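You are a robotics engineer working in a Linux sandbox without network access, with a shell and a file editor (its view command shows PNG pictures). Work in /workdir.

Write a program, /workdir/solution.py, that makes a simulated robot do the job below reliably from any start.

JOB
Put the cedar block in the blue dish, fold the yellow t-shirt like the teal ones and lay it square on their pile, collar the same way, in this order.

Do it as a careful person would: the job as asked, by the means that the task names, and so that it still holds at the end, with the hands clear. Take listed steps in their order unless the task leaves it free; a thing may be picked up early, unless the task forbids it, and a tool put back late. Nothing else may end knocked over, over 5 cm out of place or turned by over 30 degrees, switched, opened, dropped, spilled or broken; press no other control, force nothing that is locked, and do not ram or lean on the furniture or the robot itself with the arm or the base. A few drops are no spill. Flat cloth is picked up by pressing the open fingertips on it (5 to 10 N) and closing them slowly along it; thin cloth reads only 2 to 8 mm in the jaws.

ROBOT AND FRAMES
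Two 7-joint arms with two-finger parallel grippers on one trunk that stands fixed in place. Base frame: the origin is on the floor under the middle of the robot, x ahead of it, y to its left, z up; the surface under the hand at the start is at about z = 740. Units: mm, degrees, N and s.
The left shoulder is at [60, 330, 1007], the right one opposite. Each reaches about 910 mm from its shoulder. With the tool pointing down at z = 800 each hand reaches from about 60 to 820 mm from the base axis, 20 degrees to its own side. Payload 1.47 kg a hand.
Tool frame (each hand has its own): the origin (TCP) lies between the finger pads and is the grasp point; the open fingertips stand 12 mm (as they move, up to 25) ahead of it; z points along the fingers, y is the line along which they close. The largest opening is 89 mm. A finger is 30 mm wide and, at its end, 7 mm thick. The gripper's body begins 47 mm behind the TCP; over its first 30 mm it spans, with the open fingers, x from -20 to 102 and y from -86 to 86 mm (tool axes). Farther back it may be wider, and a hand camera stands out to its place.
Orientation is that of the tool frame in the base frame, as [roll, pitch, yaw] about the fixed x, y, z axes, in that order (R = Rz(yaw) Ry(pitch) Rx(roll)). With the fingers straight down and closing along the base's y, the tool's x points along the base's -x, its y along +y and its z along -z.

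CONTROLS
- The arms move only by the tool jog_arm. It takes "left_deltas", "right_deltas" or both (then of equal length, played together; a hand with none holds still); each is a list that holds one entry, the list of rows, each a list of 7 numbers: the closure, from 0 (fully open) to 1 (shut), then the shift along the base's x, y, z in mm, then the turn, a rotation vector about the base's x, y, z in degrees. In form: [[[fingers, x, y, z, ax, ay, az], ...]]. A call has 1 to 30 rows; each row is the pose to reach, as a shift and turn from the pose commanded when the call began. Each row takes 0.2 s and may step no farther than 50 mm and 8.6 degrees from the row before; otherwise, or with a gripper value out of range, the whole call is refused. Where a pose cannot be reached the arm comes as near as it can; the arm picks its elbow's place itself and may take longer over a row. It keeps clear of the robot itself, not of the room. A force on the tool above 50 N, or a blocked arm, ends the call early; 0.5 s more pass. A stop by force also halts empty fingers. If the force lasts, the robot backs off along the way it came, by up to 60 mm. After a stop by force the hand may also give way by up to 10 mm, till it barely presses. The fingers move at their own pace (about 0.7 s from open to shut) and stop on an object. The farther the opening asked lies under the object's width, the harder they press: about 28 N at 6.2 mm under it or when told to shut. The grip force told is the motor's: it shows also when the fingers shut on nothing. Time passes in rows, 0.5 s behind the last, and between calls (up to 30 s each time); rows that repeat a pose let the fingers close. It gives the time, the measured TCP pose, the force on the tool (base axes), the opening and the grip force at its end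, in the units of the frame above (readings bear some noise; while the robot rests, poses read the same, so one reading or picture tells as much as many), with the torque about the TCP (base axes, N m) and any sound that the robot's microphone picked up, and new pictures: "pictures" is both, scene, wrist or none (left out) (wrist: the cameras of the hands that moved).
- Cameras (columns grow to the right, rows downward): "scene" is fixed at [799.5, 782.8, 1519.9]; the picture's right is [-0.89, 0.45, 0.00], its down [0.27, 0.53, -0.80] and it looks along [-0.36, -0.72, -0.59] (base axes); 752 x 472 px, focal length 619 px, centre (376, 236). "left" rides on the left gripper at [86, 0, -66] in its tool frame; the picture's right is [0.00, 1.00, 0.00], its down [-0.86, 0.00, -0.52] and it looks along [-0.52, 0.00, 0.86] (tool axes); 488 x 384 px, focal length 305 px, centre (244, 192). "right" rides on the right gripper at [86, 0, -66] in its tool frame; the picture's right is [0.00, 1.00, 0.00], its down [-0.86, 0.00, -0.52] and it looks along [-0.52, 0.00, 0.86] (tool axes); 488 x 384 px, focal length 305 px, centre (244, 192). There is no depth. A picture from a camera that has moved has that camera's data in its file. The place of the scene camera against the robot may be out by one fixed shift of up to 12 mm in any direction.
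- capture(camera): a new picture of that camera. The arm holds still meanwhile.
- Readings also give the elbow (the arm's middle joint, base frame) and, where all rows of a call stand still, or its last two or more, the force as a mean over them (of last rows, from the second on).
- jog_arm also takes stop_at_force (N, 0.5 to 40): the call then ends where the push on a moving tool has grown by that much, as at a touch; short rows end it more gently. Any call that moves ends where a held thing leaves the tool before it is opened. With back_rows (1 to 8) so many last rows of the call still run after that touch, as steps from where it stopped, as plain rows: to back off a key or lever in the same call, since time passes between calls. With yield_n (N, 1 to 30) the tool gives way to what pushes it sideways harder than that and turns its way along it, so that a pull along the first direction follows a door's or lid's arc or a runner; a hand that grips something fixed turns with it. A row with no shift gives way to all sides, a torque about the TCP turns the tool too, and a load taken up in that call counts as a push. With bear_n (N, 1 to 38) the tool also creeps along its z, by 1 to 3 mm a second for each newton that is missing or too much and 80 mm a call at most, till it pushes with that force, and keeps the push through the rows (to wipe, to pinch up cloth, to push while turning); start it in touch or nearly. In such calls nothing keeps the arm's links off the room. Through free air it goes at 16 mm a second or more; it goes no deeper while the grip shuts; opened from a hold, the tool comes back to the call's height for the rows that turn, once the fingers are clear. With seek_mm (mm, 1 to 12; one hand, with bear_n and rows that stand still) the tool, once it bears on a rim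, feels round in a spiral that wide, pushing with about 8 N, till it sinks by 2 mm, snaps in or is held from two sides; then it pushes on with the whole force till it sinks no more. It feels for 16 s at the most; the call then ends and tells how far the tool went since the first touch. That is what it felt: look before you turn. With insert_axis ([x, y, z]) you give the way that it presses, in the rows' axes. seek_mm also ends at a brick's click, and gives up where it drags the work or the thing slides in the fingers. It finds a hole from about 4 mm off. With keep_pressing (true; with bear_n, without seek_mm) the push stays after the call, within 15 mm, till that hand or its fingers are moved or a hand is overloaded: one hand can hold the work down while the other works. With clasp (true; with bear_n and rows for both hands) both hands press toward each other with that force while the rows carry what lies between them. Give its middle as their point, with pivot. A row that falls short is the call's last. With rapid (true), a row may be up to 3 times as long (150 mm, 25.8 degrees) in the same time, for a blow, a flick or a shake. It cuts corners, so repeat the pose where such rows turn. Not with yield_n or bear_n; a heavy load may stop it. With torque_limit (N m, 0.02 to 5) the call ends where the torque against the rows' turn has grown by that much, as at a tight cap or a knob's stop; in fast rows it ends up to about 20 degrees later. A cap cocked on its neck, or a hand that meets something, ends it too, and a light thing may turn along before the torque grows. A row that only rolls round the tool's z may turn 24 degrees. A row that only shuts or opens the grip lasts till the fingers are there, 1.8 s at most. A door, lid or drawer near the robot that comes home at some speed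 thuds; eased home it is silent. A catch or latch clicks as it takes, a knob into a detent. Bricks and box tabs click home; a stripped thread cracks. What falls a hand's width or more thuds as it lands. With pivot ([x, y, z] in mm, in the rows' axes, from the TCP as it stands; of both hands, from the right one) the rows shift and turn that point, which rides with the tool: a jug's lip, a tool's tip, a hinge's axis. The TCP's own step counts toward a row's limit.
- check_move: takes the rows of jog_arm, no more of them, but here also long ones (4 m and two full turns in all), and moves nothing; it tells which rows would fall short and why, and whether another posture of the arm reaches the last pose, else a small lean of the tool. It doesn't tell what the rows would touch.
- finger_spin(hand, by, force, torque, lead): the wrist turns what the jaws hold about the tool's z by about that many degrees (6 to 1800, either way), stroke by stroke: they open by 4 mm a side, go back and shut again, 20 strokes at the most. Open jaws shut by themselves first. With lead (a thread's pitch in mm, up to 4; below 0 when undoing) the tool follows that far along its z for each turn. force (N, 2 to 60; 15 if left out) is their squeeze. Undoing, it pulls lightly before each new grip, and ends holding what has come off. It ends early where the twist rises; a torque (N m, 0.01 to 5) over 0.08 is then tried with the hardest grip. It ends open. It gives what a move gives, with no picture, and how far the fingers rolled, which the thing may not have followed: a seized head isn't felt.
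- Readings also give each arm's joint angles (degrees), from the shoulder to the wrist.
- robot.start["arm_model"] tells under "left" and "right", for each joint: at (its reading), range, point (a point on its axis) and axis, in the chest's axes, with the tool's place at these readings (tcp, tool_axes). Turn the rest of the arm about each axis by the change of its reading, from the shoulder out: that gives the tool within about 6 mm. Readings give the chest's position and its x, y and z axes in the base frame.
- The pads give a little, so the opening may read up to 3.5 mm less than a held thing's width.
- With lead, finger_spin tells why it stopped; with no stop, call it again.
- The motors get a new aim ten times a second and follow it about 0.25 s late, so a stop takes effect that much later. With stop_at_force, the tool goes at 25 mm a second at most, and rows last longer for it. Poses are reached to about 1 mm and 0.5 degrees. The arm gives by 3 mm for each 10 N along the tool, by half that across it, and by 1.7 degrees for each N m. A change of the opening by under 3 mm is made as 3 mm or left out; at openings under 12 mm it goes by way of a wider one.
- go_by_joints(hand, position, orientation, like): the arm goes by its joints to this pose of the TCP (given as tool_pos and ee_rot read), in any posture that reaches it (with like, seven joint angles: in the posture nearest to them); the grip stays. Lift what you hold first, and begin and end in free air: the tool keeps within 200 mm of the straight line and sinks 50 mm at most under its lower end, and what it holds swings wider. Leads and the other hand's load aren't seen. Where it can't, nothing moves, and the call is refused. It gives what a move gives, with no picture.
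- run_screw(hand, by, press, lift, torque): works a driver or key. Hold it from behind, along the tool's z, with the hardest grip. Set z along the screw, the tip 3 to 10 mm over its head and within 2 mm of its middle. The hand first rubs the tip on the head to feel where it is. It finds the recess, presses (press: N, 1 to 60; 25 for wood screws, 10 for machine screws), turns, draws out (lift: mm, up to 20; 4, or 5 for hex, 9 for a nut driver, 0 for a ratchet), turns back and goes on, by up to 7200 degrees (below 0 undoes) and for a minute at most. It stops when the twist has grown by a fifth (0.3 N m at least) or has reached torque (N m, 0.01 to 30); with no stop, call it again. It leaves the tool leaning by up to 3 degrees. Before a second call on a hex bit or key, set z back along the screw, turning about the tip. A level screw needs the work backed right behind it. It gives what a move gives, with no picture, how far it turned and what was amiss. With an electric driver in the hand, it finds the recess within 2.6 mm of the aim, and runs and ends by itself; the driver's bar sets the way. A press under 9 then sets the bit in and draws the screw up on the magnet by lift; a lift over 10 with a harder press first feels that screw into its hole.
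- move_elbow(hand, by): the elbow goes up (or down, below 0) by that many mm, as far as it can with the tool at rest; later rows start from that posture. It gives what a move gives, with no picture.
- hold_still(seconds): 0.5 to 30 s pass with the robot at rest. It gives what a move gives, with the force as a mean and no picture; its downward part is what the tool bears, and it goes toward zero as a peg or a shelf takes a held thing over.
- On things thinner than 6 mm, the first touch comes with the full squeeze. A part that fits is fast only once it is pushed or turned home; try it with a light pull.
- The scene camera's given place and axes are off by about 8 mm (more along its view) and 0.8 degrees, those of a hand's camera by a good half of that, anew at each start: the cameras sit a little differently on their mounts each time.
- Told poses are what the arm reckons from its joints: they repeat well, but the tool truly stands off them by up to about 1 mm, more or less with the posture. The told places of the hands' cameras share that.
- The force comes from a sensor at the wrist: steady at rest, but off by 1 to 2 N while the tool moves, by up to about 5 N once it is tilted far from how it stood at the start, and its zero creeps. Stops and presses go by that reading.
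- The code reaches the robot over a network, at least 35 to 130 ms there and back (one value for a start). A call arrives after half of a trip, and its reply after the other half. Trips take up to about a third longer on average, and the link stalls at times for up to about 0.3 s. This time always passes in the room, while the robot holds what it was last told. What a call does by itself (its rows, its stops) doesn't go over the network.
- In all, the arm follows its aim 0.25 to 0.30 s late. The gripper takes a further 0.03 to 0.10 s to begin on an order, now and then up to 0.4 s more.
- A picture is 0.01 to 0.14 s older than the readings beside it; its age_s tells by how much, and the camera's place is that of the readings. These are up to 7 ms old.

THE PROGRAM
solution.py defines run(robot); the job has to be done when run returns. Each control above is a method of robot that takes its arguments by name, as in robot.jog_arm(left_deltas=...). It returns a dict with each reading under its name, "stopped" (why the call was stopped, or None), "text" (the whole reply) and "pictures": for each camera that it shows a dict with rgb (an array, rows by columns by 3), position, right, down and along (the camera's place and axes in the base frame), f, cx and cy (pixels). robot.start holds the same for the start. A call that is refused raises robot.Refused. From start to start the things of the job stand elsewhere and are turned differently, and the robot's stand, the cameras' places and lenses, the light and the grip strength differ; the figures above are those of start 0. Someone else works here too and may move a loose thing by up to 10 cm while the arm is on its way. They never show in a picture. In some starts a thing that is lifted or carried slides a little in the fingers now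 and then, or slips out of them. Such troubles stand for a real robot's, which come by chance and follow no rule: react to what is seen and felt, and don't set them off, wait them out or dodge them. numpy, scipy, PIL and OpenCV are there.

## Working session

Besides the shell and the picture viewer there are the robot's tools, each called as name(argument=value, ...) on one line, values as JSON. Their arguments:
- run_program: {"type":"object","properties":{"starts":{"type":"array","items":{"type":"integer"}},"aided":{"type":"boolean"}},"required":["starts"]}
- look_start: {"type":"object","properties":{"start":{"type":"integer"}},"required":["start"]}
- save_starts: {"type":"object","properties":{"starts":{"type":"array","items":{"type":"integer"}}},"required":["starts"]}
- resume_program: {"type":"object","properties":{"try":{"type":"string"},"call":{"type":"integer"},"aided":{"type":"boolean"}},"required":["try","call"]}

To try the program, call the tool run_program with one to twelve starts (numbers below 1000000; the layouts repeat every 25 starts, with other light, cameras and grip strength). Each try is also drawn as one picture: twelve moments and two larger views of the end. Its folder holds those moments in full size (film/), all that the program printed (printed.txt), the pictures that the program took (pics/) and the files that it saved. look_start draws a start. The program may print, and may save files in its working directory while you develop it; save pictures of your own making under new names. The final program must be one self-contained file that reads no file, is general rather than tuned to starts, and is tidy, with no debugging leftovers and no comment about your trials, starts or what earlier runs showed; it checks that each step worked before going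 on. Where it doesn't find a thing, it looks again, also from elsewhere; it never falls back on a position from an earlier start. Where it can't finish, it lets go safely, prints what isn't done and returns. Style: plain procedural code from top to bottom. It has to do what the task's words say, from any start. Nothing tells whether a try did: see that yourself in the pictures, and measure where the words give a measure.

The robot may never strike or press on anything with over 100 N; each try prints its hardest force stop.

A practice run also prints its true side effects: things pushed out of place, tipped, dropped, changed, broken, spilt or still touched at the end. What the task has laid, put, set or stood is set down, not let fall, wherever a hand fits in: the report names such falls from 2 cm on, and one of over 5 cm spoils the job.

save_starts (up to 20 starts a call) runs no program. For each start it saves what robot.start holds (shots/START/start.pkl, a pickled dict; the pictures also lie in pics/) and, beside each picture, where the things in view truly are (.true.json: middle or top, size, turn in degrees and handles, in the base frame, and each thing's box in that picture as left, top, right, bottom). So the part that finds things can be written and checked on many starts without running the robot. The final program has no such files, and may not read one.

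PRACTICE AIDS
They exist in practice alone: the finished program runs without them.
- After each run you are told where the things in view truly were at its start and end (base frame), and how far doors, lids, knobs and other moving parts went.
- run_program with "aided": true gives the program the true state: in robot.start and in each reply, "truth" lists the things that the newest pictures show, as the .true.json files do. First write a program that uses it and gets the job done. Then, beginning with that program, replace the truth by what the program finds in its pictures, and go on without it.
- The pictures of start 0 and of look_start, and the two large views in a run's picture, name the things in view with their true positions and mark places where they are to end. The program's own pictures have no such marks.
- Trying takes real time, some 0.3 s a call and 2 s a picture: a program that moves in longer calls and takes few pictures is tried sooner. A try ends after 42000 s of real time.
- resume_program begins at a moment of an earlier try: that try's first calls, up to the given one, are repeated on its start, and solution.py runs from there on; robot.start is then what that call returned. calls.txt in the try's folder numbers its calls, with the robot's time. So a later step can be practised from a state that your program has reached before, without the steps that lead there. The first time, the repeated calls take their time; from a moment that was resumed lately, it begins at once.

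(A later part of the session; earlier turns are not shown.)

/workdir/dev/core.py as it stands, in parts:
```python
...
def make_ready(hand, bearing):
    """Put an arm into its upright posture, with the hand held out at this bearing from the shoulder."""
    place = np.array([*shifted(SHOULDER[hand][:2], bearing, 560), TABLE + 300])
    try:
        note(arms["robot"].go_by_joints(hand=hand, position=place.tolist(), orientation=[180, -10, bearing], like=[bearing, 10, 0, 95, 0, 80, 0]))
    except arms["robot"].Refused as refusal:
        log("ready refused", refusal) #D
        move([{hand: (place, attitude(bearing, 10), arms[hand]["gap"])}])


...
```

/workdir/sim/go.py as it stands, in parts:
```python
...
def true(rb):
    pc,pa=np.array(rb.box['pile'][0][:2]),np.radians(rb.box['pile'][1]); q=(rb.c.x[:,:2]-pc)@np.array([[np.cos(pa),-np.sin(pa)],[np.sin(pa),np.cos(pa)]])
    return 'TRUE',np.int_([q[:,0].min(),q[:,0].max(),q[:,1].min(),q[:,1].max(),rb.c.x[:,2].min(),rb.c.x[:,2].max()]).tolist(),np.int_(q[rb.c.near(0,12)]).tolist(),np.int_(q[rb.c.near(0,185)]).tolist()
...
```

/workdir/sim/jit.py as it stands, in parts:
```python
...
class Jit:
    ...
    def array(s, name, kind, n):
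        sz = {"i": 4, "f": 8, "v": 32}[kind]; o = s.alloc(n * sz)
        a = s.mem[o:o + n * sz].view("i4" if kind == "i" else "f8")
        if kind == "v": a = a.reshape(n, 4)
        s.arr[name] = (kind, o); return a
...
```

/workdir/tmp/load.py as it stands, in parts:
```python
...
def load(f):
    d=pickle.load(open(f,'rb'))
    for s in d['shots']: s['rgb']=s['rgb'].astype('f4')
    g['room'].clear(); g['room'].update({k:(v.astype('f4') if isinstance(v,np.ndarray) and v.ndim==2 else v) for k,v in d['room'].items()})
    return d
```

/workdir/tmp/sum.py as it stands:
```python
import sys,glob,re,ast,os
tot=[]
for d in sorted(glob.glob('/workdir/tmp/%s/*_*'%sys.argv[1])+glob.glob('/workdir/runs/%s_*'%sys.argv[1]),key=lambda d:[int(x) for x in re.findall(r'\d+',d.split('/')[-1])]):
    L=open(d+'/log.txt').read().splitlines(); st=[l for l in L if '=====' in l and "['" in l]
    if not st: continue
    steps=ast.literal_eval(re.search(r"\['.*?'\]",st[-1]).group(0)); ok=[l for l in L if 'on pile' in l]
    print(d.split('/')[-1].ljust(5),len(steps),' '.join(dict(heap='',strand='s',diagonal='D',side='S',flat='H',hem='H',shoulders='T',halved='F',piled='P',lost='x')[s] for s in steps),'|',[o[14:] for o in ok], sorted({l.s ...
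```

```bash
cd /workdir; python3 tmp/sum.py 015; python3 tmp/sum.py bg15; cat tmp/lg.sh; cat tmp/grid.py; ls runs/015_start4 | head -80 | tr '\n' ' '
```

```text
015_start2 11  s s D H F F s D T F | ["off [ 1. -3. -3.  7.] out [12.  4.  6.  2.] [-72.  -9.   3.] {'turn': 0.22, 'coll': 0.29, 'edge': 0.31, 'size': 0.22, 'stic': 0.6, 'gaps': 0.0, 'pile': 0.0, 'lump': 0.55}"] []
015_start4 16  s D S T F s D S s D S T s D T | [] []
015_start12 13  s s D T F P s s s D T F | ["off [-21. -21.  18.  -1.] out [11.  1.  9.  1.] [-92.   8.   2.] {'turn': 0.18, 'coll': 1.16, 'edge': 0.95, 'size': 1.13, 'stic': 0.57, 'gaps': 0.0, 'pile': 0.79, 'lump': 0.55}", "off [-9. -1.  7. -0.] out [ 9.  2. 15.  6.] [-76.  -9.  -5.] {'turn': 0.41, 'coll': 0.31, 'edge': 0.41, 'size': 0.08, 'stic': 0.97, 'gaps': 0.0, 'pile': 0.0, 'lump': 0.48}"] []
015_start13 6  s s D T F | ["off [-4.  3. -2.  7.] out [8. 1. 4. 8.] [-73.  -1.   3.] {'turn': 0.25, 'coll': 0.47, 'edge': 0.33, 'size': 0.51, 'stic': 0.55, 'gaps': 0.0, 'pile': 0.0, 'lump': 0.48}"] []
015_start16 12  s s D T F P s s D T F | ["off [-19.   2.  10.  -7.] out [ 9.  7. 11.  2.] [-89.   7.   1.] {'turn': 0.12, 'coll': 0.37, 'edge': 0.86, 'size': 0.49, 'stic': 0.72, 'gaps': 0.0, 'pile': 0.0, 'lump': 0.62}"] []
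015_start23 16  s s D T s D S F P s s s s D T | ["off [ 2. 20. -6. -2.] out [4. 2. 1. 2.] [-76.   6.   1.] {'turn': 0.12, 'coll': 0.03, 'edge': 0.9, 'size': 0.95, 'stic': 0.19, 'gaps': 0.15, 'pile': 0.0, 'lump': 0.62}"] []
0_0   8  x s s D x s D | [] ['left SLIP', 'right SLIP']
1_1   18  s x x s x x x s x s D s D H x s x | [] ['left SLIP', 'right SLIP']
2_2   4  x s D | [] ['left SLIP', 'right SLIP']
3_0   22  s s x x x s x x x s D T s x x x x s D x s | [] ['left SLIP', 'right SLIP']
4_1   22  x s x x s x s x x s D x s x s x x s x x x | [] ['left SLIP', 'right SLIP']
5_2   22  s x s x x x s D H x s D x x s x s x s x x | [] ['left SLIP', 'right SLIP']
6_0   22  s x x s s x s D x s x x s x x s x x x s x | [] ['left SLIP', 'right SLIP']
7_1   22  s D x x x x x s D x s x s D x s D x s x s | [] ['left SLIP', 'right SLIP']
8_2   22  s s D S x s D S s x s D x s x x s D x s x | [] ['left SLIP', 'right SLIP', 'right near wall']
9_0   22  s x x s D s x x s D x x s x x s x s s x x | [] ['left SLIP', 'right SLIP']
10_1  22  s s D x x x x x x s x s D x s x s D x s x | [] ['left SLIP', 'right SLIP']
11_2  22  s s x s D x x x x x s x x s x x x s s x x | [] ['left SLIP', 'right SLIP']
12_0  22  s x x x s s s x x s s x s D x s x s x s x | [] ['left SLIP', 'right SLIP']
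13_1  22  s s x x s x s x x x s x x x x s s s x s x | [] ['left SLIP', 'right SLIP']
14_2  22  s s x s x x s x s x s x x x s x s D s x s | [] ['left SLIP', 'right SLIP']
15_0  17  s x s x s s D H x x x x x x x s | [] ['left SLIP', 'right SLIP']
16_1  22  s x x s x s x x x x s x x s x s x s s x x | [] ['left SLIP', 'right SLIP']
17_2  11  s x x s x s D x x s | [] ['left SLIP', 'right SLIP']
18_0  22  s s x x x s x x x s D x s x s x s x x x s | [] ['left SLIP', 'right SLIP']
19_1  22  s s D x s x x x s D T x s x x s s x x x s | [] ['left SLIP', 'right SLIP']
20_2  12  s x s D x x x x s D x | [] ['left SLIP', 'right SLIP']
21_0  22  s s D x s s D T x s x s D T x s x x s x x | [] ['left SLIP', 'right SLIP']
22_1  18  s s x s x s x s x x s x s x s x x | [] ['left SLIP', 'right SLIP']
23_2  20  s x s D T s x s s D S x x s s s s s s | [] ['left SLIP', 'left falls short', 'right SLIP']
24_0  22  s x x x x x x s D S x s x s x s x x s x x | [] ['left SLIP', 'right SLIP']
#!/bin/bash
# lg.sh dir from to [all]
awk "/===== $2 /,/===== $3 /" $1/log.txt | { [ -n "$4" ] && cat || grep -v '      |'; } | sed 's/np.float64//g; s/array//g; s/ area .*//; s/hand would fall short//g; s/another posture.*//' | cut -c1-${W:-200}
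import sys,glob,cv2,numpy as np
out,sc,per,pat=sys.argv[1],float(sys.argv[2]),int(sys.argv[3]),sys.argv[4]; rows=[]
for d in sys.argv[5:]:
    fs=sorted(glob.glob(d+'/'+pat)); fs=[f for f in fs if not f.endswith('v01.png')]
    ims=[cv2.resize(cv2.imread(f),None,fx=sc,fy=sc,interpolation=cv2.INTER_AREA) for f in fs]
    if not ims: continue
    for im,f in zip(ims,fs): cv2.putText(im,d.split('/')[-1].replace('start','')+(' '+f.split('/')[-1][:-4] if pat[0]!='v' else ''),(4,im.shape[0]-5),0,.45,(255,255,255))
    ims+=[ims[0]*0]*(-len(ims)%per); rows+=[np.hstack(ims[i:i+per]) for i in range(0,len(ims),per)]
cv2.imwrite(out,np.vstack(rows))
calls.txt film film.png g01_hang.png g02_hang.png g03_hang.png g04_hang.png g05_hang.png g06_hang.png g07_hang.png g08_hang.png g09_hang.png g10_hang.png g11_hang.png g12_hang.png g13_hang.png g14_hang.png g15_hang.png g16_hang.png log.txt pics printed.txt s01.pkl s02.pkl s03.pkl s04.pkl s05.pkl s06.pkl s07.pkl s08.pkl s09.pkl s10.pkl s11.pkl s12.pkl s13.pkl s14.pkl s15.pkl s16.pkl solution.py v01.png v02.png v03.png v04.png v05.png v06.png v07.png v08.png v09.png v10.png v11.png v12.png v13.png v14.png v15.png v16.png 
```

```bash
cd /workdir; grep -A12 Traceback tmp/bg15.txt | head -60; cat sim/sweep.sh; ls sim tmp | tr '\n' ' '
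```

```text
Traceback (most recent call last):
  File "/workdir/sim/go.py", line 23, in <module>
    try: g['run'](rb)
         ~~~~~~~~^^^^
  File "core.py", line 1270, in run
  File "core.py", line 1244, in fold_shirt
  File "core.py", line 1229, in next_step
  File "core.py", line 885, in draw_out_corner
  File "core.py", line 876, in lay_strand
  File "core.py", line 784, in lay_out
  File "<string>", line 13, in glance
  File "/workdir/sim/world.py", line 217, in capture
    def capture(s, camera): s.wait(.1); return dict(pictures={camera: s.picture(camera)}, stopped=None, text="")
--
Traceback (most recent call last):
  File "/workdir/sim/go.py", line 23, in <module>
    try: g['run'](rb)
         ~~~~~~~~^^^^
  File "core.py", line 1270, in run
  File "core.py", line 1244, in fold_shirt
  File "core.py", line 1210, in next_step
  File "core.py", line 885, in draw_out_corner
  File "core.py", line 876, in lay_strand
  File "core.py", line 778, in lay_out
  File "core.py", line 201, in move
  File "core.py", line 156, in play
  File "/workdir/sim/world.py", line 198, in jog_arm
#!/bin/bash
# sweep.sh TAG "opts" k...
T=$1; O=$2; shift 2; cd /workdir/sim; rm -f ../tmp/$T.txt
printf '%s\n' "$@" | OMP_NUM_THREADS=1 OPENBLAS_NUM_THREADS=1 xargs -P 2 -I{} sh -c "timeout 900 python3 go.py $T {} $O >> ../tmp/$T.txt 2>&1"
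echo done >> ../tmp/$T.txt
sim: cloth.py go.py gsec.py jit.py sweep.sh t1.py t2.py t3.py t4.py world.py  tmp: A B B.txt C C.txt C1.txt C2.txt D D.txt E E.txt F F.txt G.txt H H.txt I I.txt L a.png a1 a1.png a1.txt a2.png a3.png a4.png b.png bg14 bg14.txt bg15 bg15.txt c.png col.py core_bg.py crops.py d2.py d3.py dv.py e.py e1.py e2.py e3.py e4.py geo.py gm.py grid.py gsec iktest.py lg.sh load.py log.txt lp.py lp.txt m0.png m1.png m2.png mm.py mont.py o.png o1 o2 o2.png o3 o4 ortho.py p1.py p2.py pics.pkl q1.py rows.py rows0.py s1.png s1_raw.png s2.png s2_raw.png s3.png s3_raw.png st.py sum.py sw.py t1.py t2.py t3.py t4.py tb.py v10.py v11.py v7.py v8.py v9.py wd.py 
```

```bash
cd /workdir; python3 tmp/grid.py tmp/a.png 0.8 5 'v[01]*.png' runs/015_start4; W=190 tmp/lg.sh runs/015_start4 8 12
```

```text
289.0 ===== 8 ['heap', 'strand', 'diagonal', 'side', 'shoulders', 'halved', 'strand', 'diagonal']
289.0 apex [ 594. -536.] 194 {1: (0.0), -1: (4500.0)}
296.8 check 3 every row is in reach
296.8 side cost 208 drop 387 [([ 65., 136.]), ([453., 153.])] ((167.64732877303894), ([ 520., -420.]), 90, 1, (396.5684591045973))
296.8 check 11 every row is in reach
296.8 pinch {'left': (([ 355., -324.]), -46, (2.)), 'right': (([ 570., -540.]), -47, (0.))}
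310.2 plan 167.65 [ 520. -420.] 90 1 396.57
318.2 taut 306 383 413 True
330.7 ===== 9 ['heap', 'strand', 'diagonal', 'side', 'shoulders', 'halved', 'strand', 'diagonal', 'side']
330.7 fit 0.79 [ 65. 136.] [453. 153.] 0
330.7 print [ 467. -274.] 168.8 sun [([50.,  8.])] band [ 23. 116.] None
330.7 waist [ 503. -281.] {1: (144.24729908775993), -1: 170}
330.7 pick shoulder 1 [ 308. -406.] [ 320. -416.] True
330.7 pick shoulder -1 [ 295. -136.] [ 388. -154.] True
330.7 pick cuff 1 [ 404. -312.] [ 318. -418.] False
330.7 pick cuff -1 [383. -42.] [404. -64.] False
330.7 pick hem 1 [ 735. -407.] [ 676. -450.] True
330.7 pick hem -1 [ 720. -101.] [ 760. -182.] True
336.5 pinch {'right': (([ 339., -423.]), -13, (-2.))}
347.1 plan 0.03 [ 360. -240.] -80 1 645.0
370.6 print [ 489. -292.] -69.6 sun [] band [42. 42.] None
370.6 ===== 10 ['heap', 'strand', 'diagonal', 'side', 'shoulders', 'halved', 'strand', 'diagonal', 'side', 'strand']
370.6 strand (([ 362., -210.]), (120.42181285091463), np.float32(0.76179427)) (([ 554., -674.]), (-50.17756590023012), np.float32(0.69218874)) 502.16
377.0 check 3 every row is in reach
377.0 diagonal cost 31 drop 320 [([  65., -136.]), ([453., 153.])] ((30.977007805958706), ([ 400., -560.]), 10, 1, (300.0))
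377.0 check 10 every row is in reach
377.0 pinch {'left': (([ 373., -229.]), -71, (0.)), 'right': (([ 540., -657.]), -69, (0.))}
398.7 plan 30.98 [ 400. -560.] 10 1 300.0
404.1 taut 460 525 528 False
419.6 print [ 445. -308.] -164.0 sun [([-54.,  -0.])] band [ 24. 113.] None
419.6 pile (([ 527.115447  , -284.77788718]), (15.961321165356651))
419.6 ===== 11 ['heap', 'strand', 'diagonal', 'side', 'shoulders', 'halved', 'strand', 'diagonal', 'side', 'strand', 'diagonal']
419.6 apex [ 672. -352.] 303 {1: (12.0), -1: (32400.0)}
425.1 check 3 every row is in reach
425.1 side cost 161 drop 387 [([ 453., -153.]), ([  65., -136.])] ((119.80688377606157), ([ 340., -380.]), 0, 1, (396.5684591045973))
425.1 check 11 every row is in reach
425.1 pinch {'left': (([ 359., -302.]), -30, (0.)), 'right': (([ 672., -487.]), -29, (0.))}
440.2 plan 119.81 [ 340. -380.] 0 1 396.57
446.3 taut 365 413 413 False
457.7 ===== 12 ['heap', 'strand', 'diagonal', 'side', 'shoulders', 'halved', 'strand', 'diagonal', 'side', 'strand', 'diagonal', 'side']
```

View /workdir/tmp/a.png

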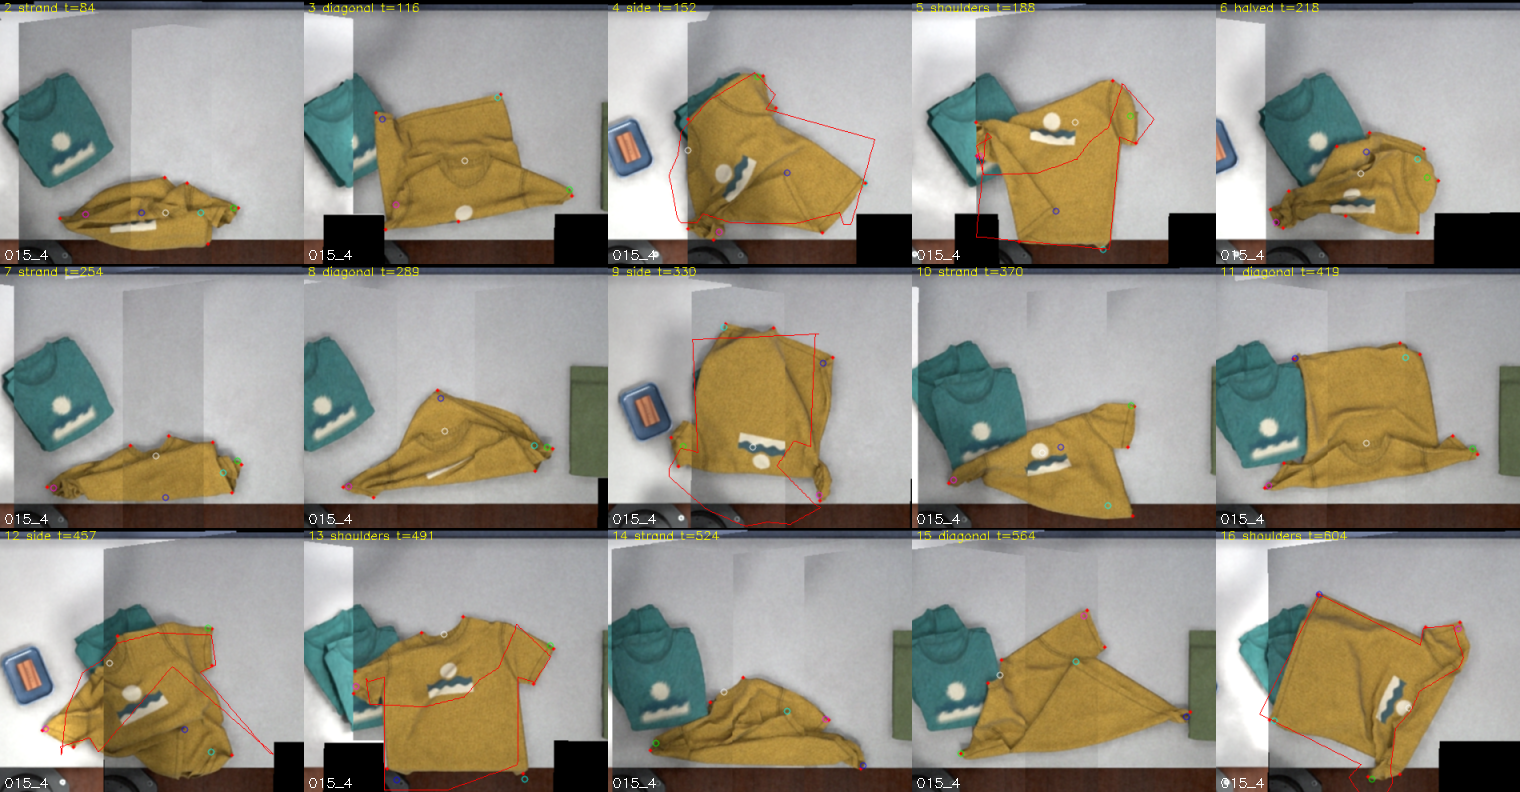

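```bash
cd /workdir; cat tmp/load.py; ls shots | tr '\n' ' '; python3 - <<'E'
import json,glob
for k in range(25):
    try: T=json.load(open(glob.glob('/workdir/shots/%d/pics/*scene*.true.json'%k)[0]))
    except Exception as e: print(k,e); continue
    if k==0: print(str(T)[:1500])
E
```

```text
import pickle,glob,sys,os,numpy as np,cv2
os.chdir('/workdir/tmp')
g={}; exec(compile(open('/workdir/dev/core.py').read(),'core.py','exec'),g); g['log']=lambda *a:None
def load(f):
    d=pickle.load(open(f,'rb'))
    for s in d['shots']: s['rgb']=s['rgb'].astype('f4')
    g['room'].clear(); g['room'].update({k:(v.astype('f4') if isinstance(v,np.ndarray) and v.ndim==2 else v) for k,v in d['room'].items()})
    return d
0 1 10 11 12 13 14 15 16 17 18 19 2 20 21 22 23 24 25 26 27 28 29 3 30 31 32 33 34 35 36 37 38 39 4 5 6 7 8 9 {'time_s': 0.0, 'things': [{'name': 'cedar block', 'centre': [618.0, 11.0, 791.0], 'size': [70.0, 40.0, 20.0], 'yaw': -66.0, 'tilt': 0, 'foot_top_z': [781.0, 801.0], 'box': [245, 293, 290, 331]}, {'name': 'blue dish', 'top': [479.0, 289.0, 744.0], 'size': [82.0, 112.0], 'yaw': 80.0}, {'name': 'yellow t-shirt', 'centre': [624.0, -431.0, 775.0], 'corners': [[533.0, -380.0, 746.0], [538.0, -516.0, 747.0], [697.0, -489.0, 750.0], [716.0, -342.0, 744.0]], 'top_z': 868.0, 'own_corners': [[647.0, -354.0, 742.0], [647.0, -432.0, 741.0], [524.0, -423.0, 741.0], [709.0, -390.0, 743.0]], 'lies_open': 0.17, 'neck': [551.0, -508.0, 742.0], 'box': [159, 147, 255, 236]}, {'name': 'blue dish', 'centre': [479.0, 289.0, 749.0], 'size': [130.0, 100.0, 18.0], 'yaw': 170.0, 'tilt': 0, 'foot_top_z': [740.0, 758.0], 'box': [371, 386, 470, 460]}]}
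```

```bash
cd /workdir; cat > tmp/lay.py <<'E'
import pickle,sys,numpy as np,cv2,glob
ims=[]
for k in map(int,sys.argv[1:]):
    d=pickle.load(open('/workdir/shots/%d/start.pkl'%k,'rb')); s=d['pictures']['scene']
    X,Y=np.meshgrid(np.arange(1050,150,-4.),np.arange(600,-1300,-4.),indexing='ij')
    ray=np.dstack([X,Y,np.full(X.shape,745.)])-np.array(s['position']); dep=ray@np.array(s['along'])
    u,v=((s[c]+s['f']*(ray@np.array(s[a]))/dep).astype('f4') for c,a in (('cx','right'),('cy','down')))
    im=cv2.remap(np.array(s['rgb'])[...,::-1].copy(),u,v,cv2.INTER_LINEAR)
    cv2.circle(im,(int((600-330)/4),int((1050-60)/4)),int(800/4),(0,0,255),1)
    cv2.circle(im,(int((600+330)/4),int((1050-60)/4)),int(800/4),(255,0,0),1)
    cv2.putText(im,str(k),(4,16),0,.6,(0,255,255),2); ims.append(im)
ims+=[ims[0]*0]*(-len(ims)%3)
cv2.imwrite('/workdir/tmp/a.png',np.vstack([np.hstack(ims[i:i+3]) for i in range(0,len(ims),3)]))
E
python3 tmp/lay.py 4 12 16 23 7 17 0 2 13 3 9 19
```

```text
(no output)
```

View /workdir/tmp/a.png

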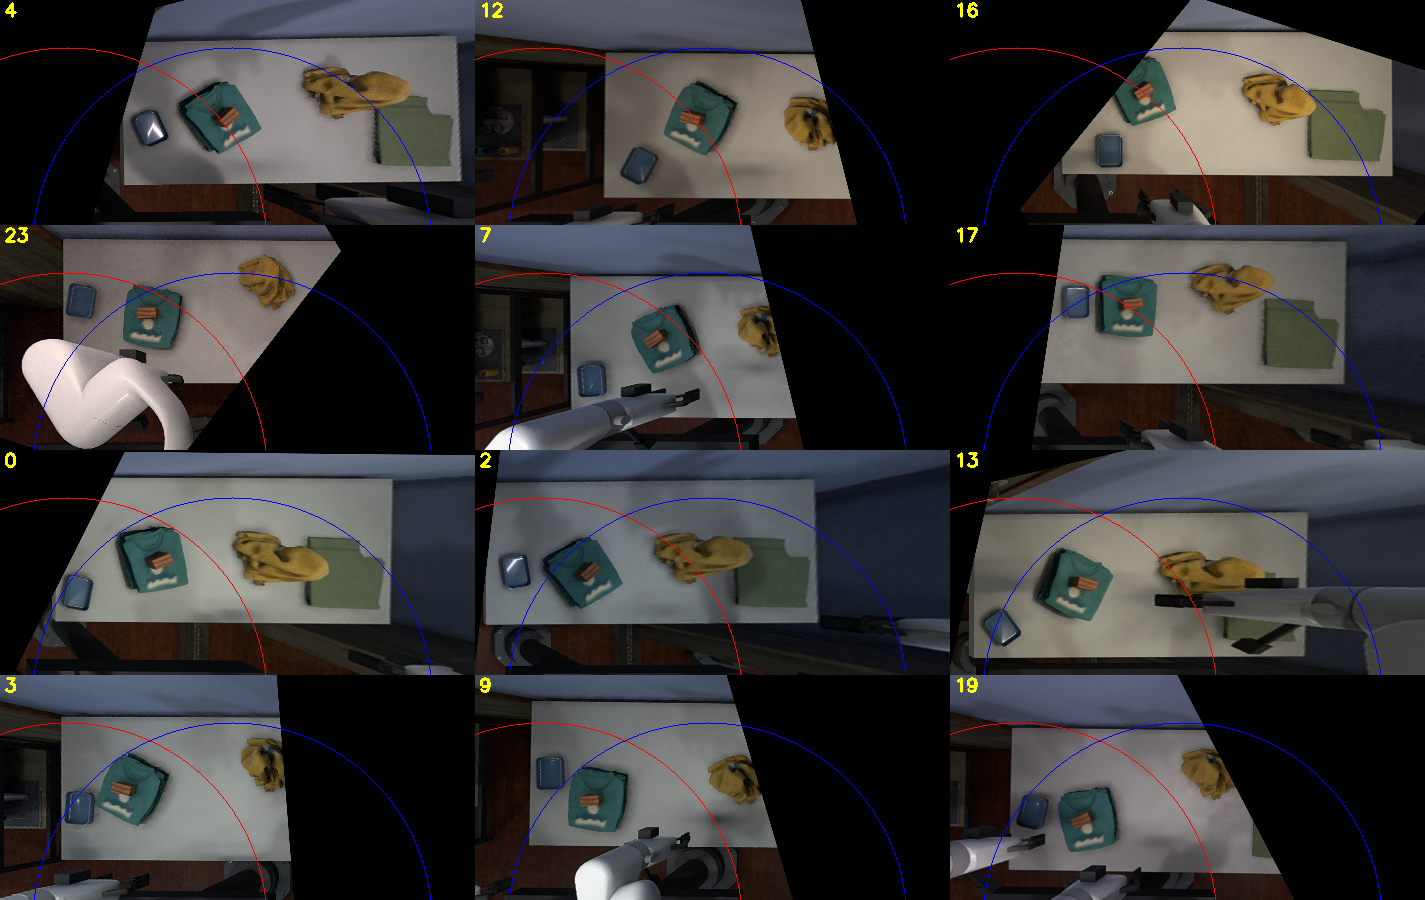

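```bash
cd /workdir; W=260 tmp/lg.sh runs/015_start16 13 15 all | tail -42; grep -h -A1 -E "waist" runs/01[345]*/log.txt | grep -E "waist|halved cost" | sed 's/np.float64//g' | cut -c1-110 | head -60
```

```text
436.8 ===== 13 ['heap', 'strand', 'strand', 'diagonal', 'shoulders', 'halved', 'piled', 'strand', 'strand', 'diagonal', 'shoulders', 'halved']
436.8 print [ 625. -297.] -131.4 sun [([52., -2.])] band [ 20. 117.] None
436.8 chest [1. 1. 1.]
436.8 halved 229.91 [np.True_, np.True_]
439.6       | l [447, 41, 1297] w88.7 f[0, -1, 0] q[9, -13, 32, 85, -16, 79, 41] r [618, -379, 1039] w88.4 f[0, 0, 0] q[-3, 8, -2, 98, 0, 64, 0]  W6445
441.2       | l [567, 93, 1040] w88.7 f[0, 0, 1] q[4, 8, 23, 98, -4, 64, 3] r [618, -379, 1040] w88.7 f[0, 0, 0] q[-3, 8, -2, 98, 0, 64, 0]  W6450
441.2 drape way 32 -1 ['right', 'left'] [ 56. 211.]
441.2 check 17 every row is in reach
441.2 pinch {'right': (([ 449., -329.]), -120, (0.)), 'left': (([ 556., -217.]), -113, 24)}
445.5       | l [556, -218, 814] w39.7 f[0, 0, 0] q[25, 67, 37, 51, -13, 60, -68] r [449, -328, 769] w39.7 f[0, 0, 2] q[-1, 8, 1, 146, 0, 26, 120]  W6474
449.4       | l [556, -218, 774] w39.7 f[0, 1, 2] q[25, 70, 36, 52, -13, 56, -69] r [449, -328, 770] w39.7 f[0, 0, 1] q[-1, 8, 1, 146, 0, 26, 120] stopped in row 16 (left hand): the force on the tool changed by as much as was asked; the commanded pose now lies
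451.2       | l [550, -216, 773] w3.5 f[1, 0, 5] q[24, 69, 36, 56, -13, 54, -68] r [454, -330, 770] w6.1 f[-1, 1, 7] q[-1, 9, 1, 145, -1, 26, 120]  W6630
457.9       | l [584, -188, 1169] w2.9 f[0, 0, 0] q[50, 35, 2, 50, -30, 66, 85] r [732, -184, 1169] w4.9 f[0, 0, -1] q[4, 31, 15, 50, -10, 76, 0]  W6788
460.4       | l [606, -193, 1174] w2.9 f[0, 0, 0] q[58, 39, -14, 46, -21, 62, 105] r [744, -144, 1173] w4.9 f[0, 0, 0] q[6, 32, 18, 50, -11, 71, -16]  W6846
464.2       | l [557, -49, 1002] w2.9 f[1, 0, 0] q[57, 30, -15, 76, -17, 75, 90] r [698, -8, 1019] w4.3 f[-1, 0, 0] q[1, 64, 84, 45, -72, 93, 11]  W6936
464.2 SHORT 7 of 19 288 time_s: 464.2
left_tool_pos: [556.7, -49.3, 1002.5]
left_ee_rot: [179.9, -23.9, 42.4]
left_contact_force: [0.7, 0.0, 0.3]
left_wrist_torque: [-0.02, 0.0, 0.01]
left_grip_width: 2.9
left_grasp_force: 27.1
left_joint angles: [56.7, 29.6, -15.3, 75.5, -17.0, 74.6, 90.2]
left_elbow: [175.1, 180.0, 1236.
465.7       | l [558, -50, 999] w2.9 f[0, 0, 0] q[57, 30, -15, 75, -17, 75, 90] r [695, -1, 1005] w4.3 f[0, 0, -1] q[2, 72, 101, 45, -89, 99, 13] stopped in row 3 (left hand): the arm was blocked (arm near the other arm); the commanded pose is now the measured
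467.7       | l [547, -60, 1065] w44.7 f[0, 0, 0] q[57, 31, -15, 62, -16, 86, 88] r [690, -6, 1076] w44.4 f[0, 0, -1] q[2, 66, 101, 42, -87, 100, 11]  W7021
470.5       | l [567, 566, 1040] w44.7 f[0, 0, 0] q[3, 9, -30, 98, 6, 64, -4] r [689, -5, 1077] w44.4 f[0, 0, 0] q[2, 66, 101, 42, -87, 100, 11]  W7030
472.3       | l [568, 567, 1040] w44.7 f[0, 0, 0] q[3, 9, -30, 98, 6, 64, -4] r [629, -169, 1129] w88.4 f[0, 0, 0] q[-48, 72, 121, 98, -84, 92, 35]  W7034
474.2       | l [568, 567, 1040] w44.7 f[0, 0, 0] q[3, 9, -30, 98, 6, 64, -4] r [628, -330, 1129] w88.4 f[0, 1, 0] q[-64, 79, 127, 100, -82, 94, 20]  W7039
474.2 ===== 14 packet
477.4       | l [446, 289, 1297] w88.7 f[0, 0, 0] q[12, -33, -2, 105, -8, 74, 11] r [446, -121, 1297] w88.4 f[0, 0, 0] q[-52, 42, 139, 90, -66, 108, 63]  W7047
477.4 box 5 [459. -26.] 180 62 36
477.4 box 200 [460. -21.] 180 128 98
477.4 box 5 [457. -21.] 180 66 38
477.4 block in dish? 3 0
477.4 end [{'name': 'cedar block', 'centre': [457.0, -20.0, 754.0], 'size': [70.0, 40.0, 20.0], 'yaw': 0.0, 'tilt': 0, 'foot_top_z': [744.0, 764.0]}, {'name': 'blue dish', 'top': [458.0, -20.0, 744.0], 'size': [82.0, 112.0], 'yaw': 91.0}, {'name': 'yellow t-sh
235.8 waist [ 552. -309.] {1: (154.2122486571897), -1: 170}
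414.8 waist [ 633. -340.] {1: (135.56994378698224), -1: (159.87259181246674)}
472.6 waist [ 617. -325.] {1: 170, -1: (136.63447991349562)}
223.7 waist [ 643. -306.] {1: 170, -1: (132.38796740108546)}
278.4 waist [ 635. -383.] {1: (114.63808184713562), -1: 170}
312.6 waist [ 541. -370.] {1: (167.12638266445862), -1: (162.908342108925)}
326.4 waist [ 493. -314.] {1: (165.7121533501137), -1: 170}
284.6 waist [ 522. -353.] {1: (165.70430139176221), -1: (148.64537328411052)}
170.0 waist [ 589. -313.] {1: (165.9716007527133), -1: 170}
204.0 waist [ 440. -363.] {1: 170, -1: 170}
345.2 waist [ 634. -312.] {1: 170, -1: (159.87674967877845)}
375.8 waist [ 661. -257.] {1: 170, -1: 170}
171.9 waist [ 547. -330.] {1: 170, -1: (163.42979626766646)}
356.1 waist [ 520. -319.] {1: 170, -1: (163.53017034730445)}
175.9 waist [ 543. -350.] {1: 170, -1: (165.1797116920935)}
182.3 waist [ 470. -462.] {1: 170, -1: (162.37708273117266)}
192.3 waist [ 422. -403.] {1: 170, -1: (154.19801380764807)}
450.0 waist [ 442. -502.] {1: (166.75692570543808), -1: 170}
166.8 waist [ 466. -168.] {1: (169.74037421829985), -1: (167.36140600983404)}
183.7 waist [ 568. -384.] {1: 170, -1: (156.5569270200319)}
406.3 waist [ 553. -387.] {1: 170, -1: (165.7313341750597)}
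167.9 waist [ 512. -244.] {1: 170, -1: 170}
194.6 waist [ 432. -191.] {1: 170, -1: 170}
324.4 waist [ 563. -250.] {1: (160.64759458755995), -1: 170}
260.1 waist [ 602. -204.] {1: 170, -1: (165.91775922477217)}
152.2 waist [ 442. -306.] {1: (101.45109020821981), -1: (167.36311858992536)}
188.5 waist [ 525. -408.] {1: 170, -1: 170}
330.7 waist [ 503. -281.] {1: (144.24729908775993), -1: 170}
604.5 waist [ 507. -441.] {1: (165.5088543686732), -1: (157.4075492376766)}
```

```bash
cd /workdir; grep -E "drape way|pinch|on pile|halved [0-9]" runs/01[345]*/log.txt | grep -B2 -A1 -E "drape way" | sed 's/np.float64//g; s/array//g; s/runs.//; s/.log.txt//' | cut -c1-190 | grep -v '^--' | tail -70; cat tmp/dv.py tmp/d2.py
```

```text
013_start11:229.3 pinch {'left': (([ 507., -242.]), -27, (6.)), 'right': (([ 745., -354.]), -27, (0.))}
013_start11:253.4 halved 246.23 {1: (0.9333333333333333), -1: (1.0)}
013_start11:257.2 drape way 11 1 ['left', 'right']
013_start11:257.2 pinch {'left': (([ 607., -147.]), -1, (6.)), 'right': (([ 447., -154.]), -1, (30.0))}
013_start5:332.0 pinch {'left': (([ 490., -165.]), -89, (0.)), 'right': (([ 497., -460.]), -87, (0.))}
013_start5:358.5 halved 237.99 {1: (1.0), -1: (1.0)}
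013_start5:362.9 drape way 5 1 ['right', 'left']
013_start5:362.9 pinch {'right': (([ 625., -194.]), -91, (0.)), 'left': (([658., -36.]), -101, 24)}
014_start1:290.8 pinch {'left': (([ 394., -356.]), -19, (22.)), 'right': (([ 668., -350.]), 3, (0.))}
014_start1:310.1 halved 236.37 {1: (0.0), -1: (1.0)}
014_start1:315.1 drape way 24 -1 ['right', 'left']
014_start1:315.1 pinch {'right': (([ 528., -291.]), -80, (0.)), 'left': (([ 506., -123.]), -85, 24)}
014_start17:175.3 pinch {'left': (([ 465., -237.]), -29, (0.)), 'right': (([ 717., -392.]), -30, (0.))}
014_start17:199.8 halved 238.69 {1: (0.0), -1: (1.0)}
014_start17:204.0 drape way 1435 -1 ['right', 'left']
014_start17:205.9 pinch {'left': (([ 446., -213.]), -95, (0.)), 'right': (([ 433., -512.]), -91, (0.))}
014_start17:235.8 halved 238.19 {1: (0.37777777777777777), -1: (1.0)}
014_start17:240.3 drape way 1347 -1 ['right', 'left']
014_start17:244.8 pinch {'right': (([ 534., -564.]), -96, (0.))}
014_start17:350.6 pinch {'left': (([ 511., -245.]), -27, (8.)), 'right': (([ 765., -384.]), -29, (0.))}
014_start17:370.9 halved 244.19 {1: (1.0), -1: (0.3022222222222222)}
014_start17:375.8 drape way 2115 1 ['right', 'left']
014_start17:377.9 pinch {'left': (([ 532., -180.]), -32, (0.)), 'right': (([ 790., -334.]), -30, (6.))}
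014_start17:402.2 halved 239.54 {1: (1.0), -1: (0.7333333333333333)}
014_start17:407.2 drape way 70 -1 ['right', 'left']
014_start17:407.2 pinch {'right': (([ 484., -328.]), -110, (0.)), 'left': (([ 576., -194.]), -110, 24)}
014_start20:177.4 pinch {'left': (([ 476., -198.]), -62, (0.)), 'right': (([ 615., -456.]), -63, (0.))}
014_start20:197.8 halved 244.11 {1: (0.7288888888888889), -1: (1.0)}
014_start20:202.9 drape way 8 1 ['right', 'left']
014_start20:202.9 pinch {'right': (([ 553., -151.]), -10, (0.)), 'left': (([ 381., -123.]), -10, 24)}
014_start20:362.9 pinch {'left': (([ 489., -173.]), -80, (0.)), 'right': (([ 550., -460.]), -80, (0.))}
014_start20:382.3 halved 235.32 {1: (1.0), -1: (0.5111111111111111)}
014_start20:386.9 drape way 9 1 ['right', 'left']
014_start20:386.9 pinch {'right': (([ 544., -154.]), -10, (0.)), 'left': (([ 382., -120.]), -9, 24)}
014_start24:180.7 pinch {'left': (([ 466., -221.]), -59, (0.)), 'right': (([ 617., -475.]), -60, (0.))}
014_start24:203.3 halved 241.84 {1: (1.0), -1: (1.0)}
014_start24:207.7 drape way 11 1 ['right', 'left']
014_start24:207.7 pinch {'right': (([ 507., -181.]), -2, (0.)), 'left': (([ 345., -177.]), -1, 24)}
014_start7:187.5 pinch {'left': (([ 419., -328.]), -71, (12.)), 'right': (([ 522., -602.]), -70, (0.))}
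014_start7:207.5 halved 243.92 {1: (1.0), -1: (0.9777777777777777)}
014_start7:212.4 drape way 41 -1 ['right', 'left']
014_start7:212.4 pinch {'right': (([ 346., -360.]), -121, (8.)), 'left': (([ 457., -243.]), -125, (32.0))}
015_start12:198.6 pinch {'left': (([ 371., -280.]), -68, (0.)), 'right': (([ 480., -542.]), -67, (0.))}
015_start12:224.4 halved 225.83 [np.True_, np.False_]
015_start12:229.9 drape way 26 -1 ['right', 'left'] [ 74. 218.]
015_start12:229.9 pinch {'right': (([ 342., -413.]), -116, (8.)), 'left': (([ 413., -287.]), -115, (32.0))}
015_start12:456.7 pinch {'left': (([ 402., -361.]), -74, (18.)), 'right': (([ 483., -646.]), -72, (0.))}
015_start12:481.5 halved 242.72 [np.False_, np.True_]
015_start12:485.6 drape way 40 1 ['right', 'left'] [ 74. 228.]
015_start12:485.6 pinch {'right': (([ 458., -414.]), -2, (0.)), 'left': (([ 303., -415.]), -32, (28.))}
015_start13:174.0 pinch {'left': (([344., -81.]), -35, (0.)), 'right': (([ 586., -253.]), -37, (0.))}
015_start13:194.6 halved 236.36 [np.True_, np.True_]
015_start13:200.1 drape way 3 1 ['right', 'left'] [ 56. 220.]
015_start13:200.1 pinch {'right': (([ 510., -185.]), -22, (0.)), 'left': (([ 357., -126.]), -22, 24)}
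015_start16:189.6 pinch {'left': (([ 518., -257.]), -67, (10.)), 'right': (([ 623., -523.]), -69, (0.))}
015_start16:211.1 halved 232.63 [np.True_, np.False_]
015_start16:216.6 drape way 50 -1 ['right', 'left'] [ 74. 214.]
015_start16:216.6 pinch {'right': (([ 453., -312.]), -117, (0.)), 'left': (([ 554., -213.]), -113, 24)}
015_start16:411.5 pinch {'left': (([ 483., -259.]), -59, (6.)), 'right': (([ 625., -519.]), -63, (0.))}
015_start16:436.8 halved 229.91 [np.True_, np.True_]
015_start16:441.2 drape way 32 -1 ['right', 'left'] [ 56. 211.]
015_start16:441.2 pinch {'right': (([ 449., -329.]), -120, (0.)), 'left': (([ 556., -217.]), -113, 24)}
015_start2:331.3 pinch {'left': (([ 415., -224.]), -12, (0.)), 'right': (([ 702., -275.]), -10, (0.))}
015_start2:356.0 halved 238.21 [np.True_, np.True_]
015_start2:361.3 drape way 18 1 ['right', 'left'] [ 56. 216.]
015_start2:361.3 pinch {'right': (([ 708., -143.]), -84, (0.)), 'left': (([705.,  17.]), -86, 24)}
015_start23:265.2 pinch {'left': (([ 456., -202.]), -3, (0.)), 'right': (([ 752., -206.]), 0, (0.))}
015_start23:290.2 halved 244.51 [np.True_, np.True_]
015_start23:295.1 drape way 18 -1 ['right', 'left'] [ 56. 215.]
015_start23:295.1 pinch {'right': (([ 503., -336.]), -111, (0.)), 'left': (([ 592., -204.]), -100, (24.))}
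exec(open('/workdir/tmp/load.py').read())
globals().update({k:v for k,v in g.items() if not k.startswith('__')})
def states(kind,runs=('012','013')):
    for f in sorted(sum((glob.glob(f'/workdir/runs/{r}_*/s??.pkl') for r in runs),[])):
        d=pickle.load(open(f,'rb'))
        if d['steps'][-1] in kind and d['truth']: yield f
def frame(d,scale=1.6,half=(330,380)):
    view=top_view(d['shots'],TABLE+5); shirt=patches(view,YELLOW,-70)[0]
    L,R=(room['let_go_at'][h] for h in HANDS); mid=(L+R)/2; hd=azimuth(L-R)-90; sense=room['sense']
    hd2=hd+180*(sense<0); c=shifted(mid,hd2,150)
    P=shifted(c,hd2,*np.meshgrid(np.arange(260,-230,-scale),np.arange(360,-360,-scale),indexing='ij'))
    rgb=np.clip(cv2.cvtColor(view,cv2.COLOR_HSV2BGR)*210,0,255).astype('u1'); ij=((P-GRID[0,0])/CELL).astype('f4')
    im=cv2.remap(rgb,ij[...,1],ij[...,0],cv2.INTER_CUBIC)
    px=lambda p:(int((360-local(np.array(p[:2]),c,hd2)[1])/scale),int((260-local(np.array(p[:2]),c,hd2)[0])/scale))
    T=d['truth'][0]
    for p,col in zip(T['own_corners']+[T['neck']],[(255,0,0),(255,255,0),(0,255,0),(255,0,255),(255,255,255)]): cv2.circle(im,px(p),5,col,2)
    for h in HANDS: cv2.putText(im,h[0].upper(),px(room['let_go_at'][h]),0,.6,(0,0,0),2)
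    return view,shirt,im,px
def sheet(ims,n,f='/workdir/tmp/a.png'):
    ims=ims+[ims[0]*0]*(-len(ims)%n); cv2.imwrite(f,np.vstack([np.hstack(ims[i:i+n]) for i in range(0,len(ims),n)]))
if __name__=='__main__':
    ims=[]
    for f in states(['diagonal']):
        d=load(f)
        if 'sense' not in room: print(f,list(room)); continue
        view,shirt,im,px=frame(d,1.9)
        for c in corners(shirt): cv2.circle(im,px(c[0]),2,(0,0,255),-1)
        cv2.putText(im,f[14:-4].replace('_start',' ')+' %d'%room.get('laid',0),(4,14),0,.5,(0,0,255)); ims.append(im)
    sheet(ims,5)
__name__='x'; exec(open('/workdir/tmp/dv.py').read())
ims=[]; msg=[]; g['log']=lambda *a: msg.append(a)
for f in states(['diagonal']):
    d=load(f); view,shirt,im,px=frame(d,1.9); msg.clear()
    P=diagonal_picks(shirt)
    for (n,s),p in P.items(): cv2.circle(im,px(p[0]),4,(0,0,255),-1); cv2.putText(im,n[0]+'+-'[s<0],px(p[0]),0,.6,(0,0,120),2)
    cv2.putText(im,f[14:-4].replace('_start',' ')+(' %d %s'%(msg[0][2],[int(v) for v in msg[0][3].values()]) if msg else ''),(4,14),0,.5,(0,0,255)); ims.append(im)
sheet(ims,5)
```

```bash
cd /workdir; for d in runs/01[345]_*; do awk -v d=${d#runs/} '/drape way/{on=1; s=d" "$0" :"} on&&/ check /{s=s" "($4=="every"?"ok":"NO")} on&&/ pinch /{print s; on=0} /on pile/{print "      ",$0}' $d/log.txt; done | sed 's/np.float64//g' | cut -c1-150; grep -h "check" runs/01[345]_*/log.txt | grep -v "every row" | cut -c1-260 | head -20
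```

```text
013_start0 274.5 drape way 15 1 ['right', 'left'] : NO NO ok
       299.1 on pile off [  8.  13.  -0. -18.] out [10.  4.  2.  2.] 1.0 [-70.  -4.   1.]
013_start11 257.2 drape way 11 1 ['left', 'right'] : ok
       287.1 on pile off [ 6.  7.  2. -9.] out [12.  1.  8.  3.] 1.0 [-79.  -4.  -3.]
013_start5 362.9 drape way 5 1 ['right', 'left'] : ok
       391.7 on pile off [  4.   1.   3. -15.] out [7. 7. 6. 3.] 1.0 [-74.   5.  -2.]
014_start1 315.1 drape way 24 -1 ['right', 'left'] : ok
       343.1 on pile off [2. 6. 6. 3.] out [ 8.  6. 19.  2.] 1.0 [-70.  -3.   3.]
014_start17 204.0 drape way 1435 -1 ['right', 'left'] : ok ok
014_start17 240.3 drape way 1347 -1 ['right', 'left'] :
014_start17 375.8 drape way 2115 1 ['right', 'left'] : ok ok
014_start17 407.2 drape way 70 -1 ['right', 'left'] : NO ok
       436.9 on pile off [-1.  2.  8. -6.] out [8. 3. 7. 1.] 1.0 [-76.  12.   2.]
       465.1 on pile off [-1.  4.  8. -4.] out [7. 3. 8. 1.] 1.0 [-75.  13.   2.]
014_start20 202.9 drape way 8 1 ['right', 'left'] : ok
       226.2 on pile off [ 7. -4.  8. 21.] out [10.  1.  3.  5.] 1.0 [-60. -13.   1.]
014_start20 386.9 drape way 9 1 ['right', 'left'] : ok
       414.4 on pile off [ 18.  -7. -11.   7.] out [10.  3.  6.  1.] 1.0 [-59. -15.   2.]
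       443.3 on pile off [ 18.  -5. -12.   7.] out [10.  2.  5.  2.] 1.0 [-60. -13.   2.]
014_start24 207.7 drape way 11 1 ['right', 'left'] : NO ok
       236.6 on pile off [13. -2. -2. 14.] out [12.  1.  4. 13.] 1.0 [-71. -10.   2.]
       268.6 on pile off [12.  1.  0. 15.] out [11.  1.  3.  9.] 1.0 [-72. -11.   2.]
014_start7 212.4 drape way 41 -1 ['right', 'left'] : NO ok
       249.0 on pile off [-4.  2. 13. -7.] out [7. 4. 9. 6.] 1.0 [-89.   4.   6.]
       280.0 on pile off [-4.  3. 13. -3.] out [6. 3. 8. 3.] 1.0 [-89.   9.   5.]
015_start12 229.9 drape way 26 -1 ['right', 'left'] [ 74. 218.] : ok
       266.1 on pile off [-21. -21.  18.  -1.] out [11.  1.  9.  1.] [-92.   8.   2.] {'turn': 0.18, 'coll': 1.16, 'edge': 0.95, 'size': 1.13, 'stic':
015_start12 485.6 drape way 40 1 ['right', 'left'] [ 74. 228.] : ok
       516.0 on pile off [-9. -1.  7. -0.] out [ 9.  2. 15.  6.] [-76.  -9.  -5.] {'turn': 0.41, 'coll': 0.31, 'edge': 0.41, 'size': 0.08, 'stic': 0.9
015_start13 200.1 drape way 3 1 ['right', 'left'] [ 56. 220.] : ok
       225.1 on pile off [-4.  3. -2.  7.] out [8. 1. 4. 8.] [-73.  -1.   3.] {'turn': 0.25, 'coll': 0.47, 'edge': 0.33, 'size': 0.51, 'stic': 0.55, '
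015_start16 216.6 drape way 50 -1 ['right', 'left'] [ 74. 214.] : NO NO ok
       253.4 on pile off [-19.   2.  10.  -7.] out [ 9.  7. 11.  2.] [-89.   7.   1.] {'turn': 0.12, 'coll': 0.37, 'edge': 0.86, 'size': 0.49, 'stic':
015_start16 441.2 drape way 32 -1 ['right', 'left'] [ 56. 211.] : ok
015_start2 361.3 drape way 18 1 ['right', 'left'] [ 56. 216.] : NO NO ok
       392.8 on pile off [ 1. -3. -3.  7.] out [12.  4.  6.  2.] [-72.  -9.   3.] {'turn': 0.22, 'coll': 0.29, 'edge': 0.31, 'size': 0.22, 'stic': 0.6
015_start23 295.1 drape way 18 -1 ['right', 'left'] [ 56. 215.] : ok
       322.2 on pile off [ 2. 20. -6. -2.] out [4. 2. 1. 2.] [-76.   6.   1.] {'turn': 0.12, 'coll': 0.03, 'edge': 0.9, 'size': 0.95, 'stic': 0.19, 'g
274.5 check 15 left hand would fall short: row 9, 11, 12, 13 (row 9: the arm would meet the other arm; short by 8.0 mm and 6.0 degrees; another posture of the arm reaches the last pose) right hand would fall short: row 9 (row 9: the arm would meet the other ar
274.5 check 15 left hand would fall short: row 11, 12 (row 11: the arm would meet the other arm; short by 14.0 mm and 0.0 degrees; another posture of the arm reaches the last pose)
140.5 check 10 left hand would fall short: row 5, 6 (row 5: the arm would meet the other arm; short by 47.0 mm and 2.0 degrees; another posture of the arm reaches the last pose)
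197.1 check 12 left hand would fall short: row 7 (row 7: the arm would meet the other arm; short by 33.0 mm and 9.0 degrees; another posture of the arm reaches the last pose)
127.7 check 10 left hand would fall short: row 5 (row 5: the arm would meet the other arm; short by 70.0 mm and 6.0 degrees; another posture of the arm reaches the last pose)
190.2 check 11 left hand would fall short: row 6 (row 6: the arm would meet the other arm; short by 63.0 mm and 11.0 degrees; another posture of the arm reaches the last pose) right hand would fall short: row 6 (row 6: the arm would meet the other arm; short b
190.2 check 11 left hand would fall short: row 6 (row 6: the arm would meet the other arm; short by 43.0 mm and 7.0 degrees; another posture of the arm reaches the last pose)
225.8 check 10 left hand would fall short: row 5 (row 5: the arm would meet the other arm; short by 40.0 mm and 4.0 degrees; another posture of the arm reaches the last pose)
225.8 check 10 left hand would fall short: row 5 (row 5: the arm would meet the other arm; short by 67.0 mm and 7.0 degrees; another posture of the arm reaches the last pose)
225.8 check 11 left hand would fall short: row 6 (row 6: the arm would meet the other arm; short by 18.0 mm and 3.0 degrees; another posture of the arm reaches the last pose)
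286.1 check 3 left hand would fall short: row 1 (row 1: the arm would meet the other arm; short by 14.0 mm and 1.0 degrees; another posture of the arm reaches the last pose)
286.1 check 11 left hand would fall short: row 6 (row 6: the arm would meet the other arm; short by 53.0 mm and 12.0 degrees; another posture of the arm reaches the last pose)
286.1 check 11 left hand would fall short: row 6 (row 6: the arm would meet the other arm; short by 25.0 mm and 4.0 degrees; another posture of the arm reaches the last pose)
382.1 check 10 left hand would fall short: row 5 (row 5: the arm would meet the other arm; short by 55.0 mm and 6.0 degrees; another posture of the arm reaches the last pose) right hand would fall short: row 5 (row 5: the arm would meet the other arm; short by
382.1 check 10 left hand would fall short: row 5, 6 (row 5: the arm would meet the other arm; short by 44.0 mm and 4.0 degrees; another posture of the arm reaches the last pose)
115.5 check 10 left hand would fall short: row 5, 6 (row 5: the arm would meet the other arm; short by 40.0 mm and 3.0 degrees; another posture of the arm reaches the last pose)
115.5 check 11 left hand would fall short: row 6 (row 6: the arm would meet the other arm; short by 70.0 mm and 10.0 degrees; another posture of the arm reaches the last pose)
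189.9 check 10 left hand would fall short: row 5 (row 5: the arm would meet the other arm; short by 47.0 mm and 5.0 degrees; another posture of the arm reaches the last pose)
189.9 check 10 left hand would fall short: row 5 (row 5: the arm would meet the other arm; short by 13.0 mm and 1.0 degrees; another posture of the arm reaches the last pose)
189.9 check 10 left hand would fall short: row 5 (row 5: the arm would meet the other arm; short by 26.0 mm and 4.0 degrees; another posture of the arm reaches the last pose)
```

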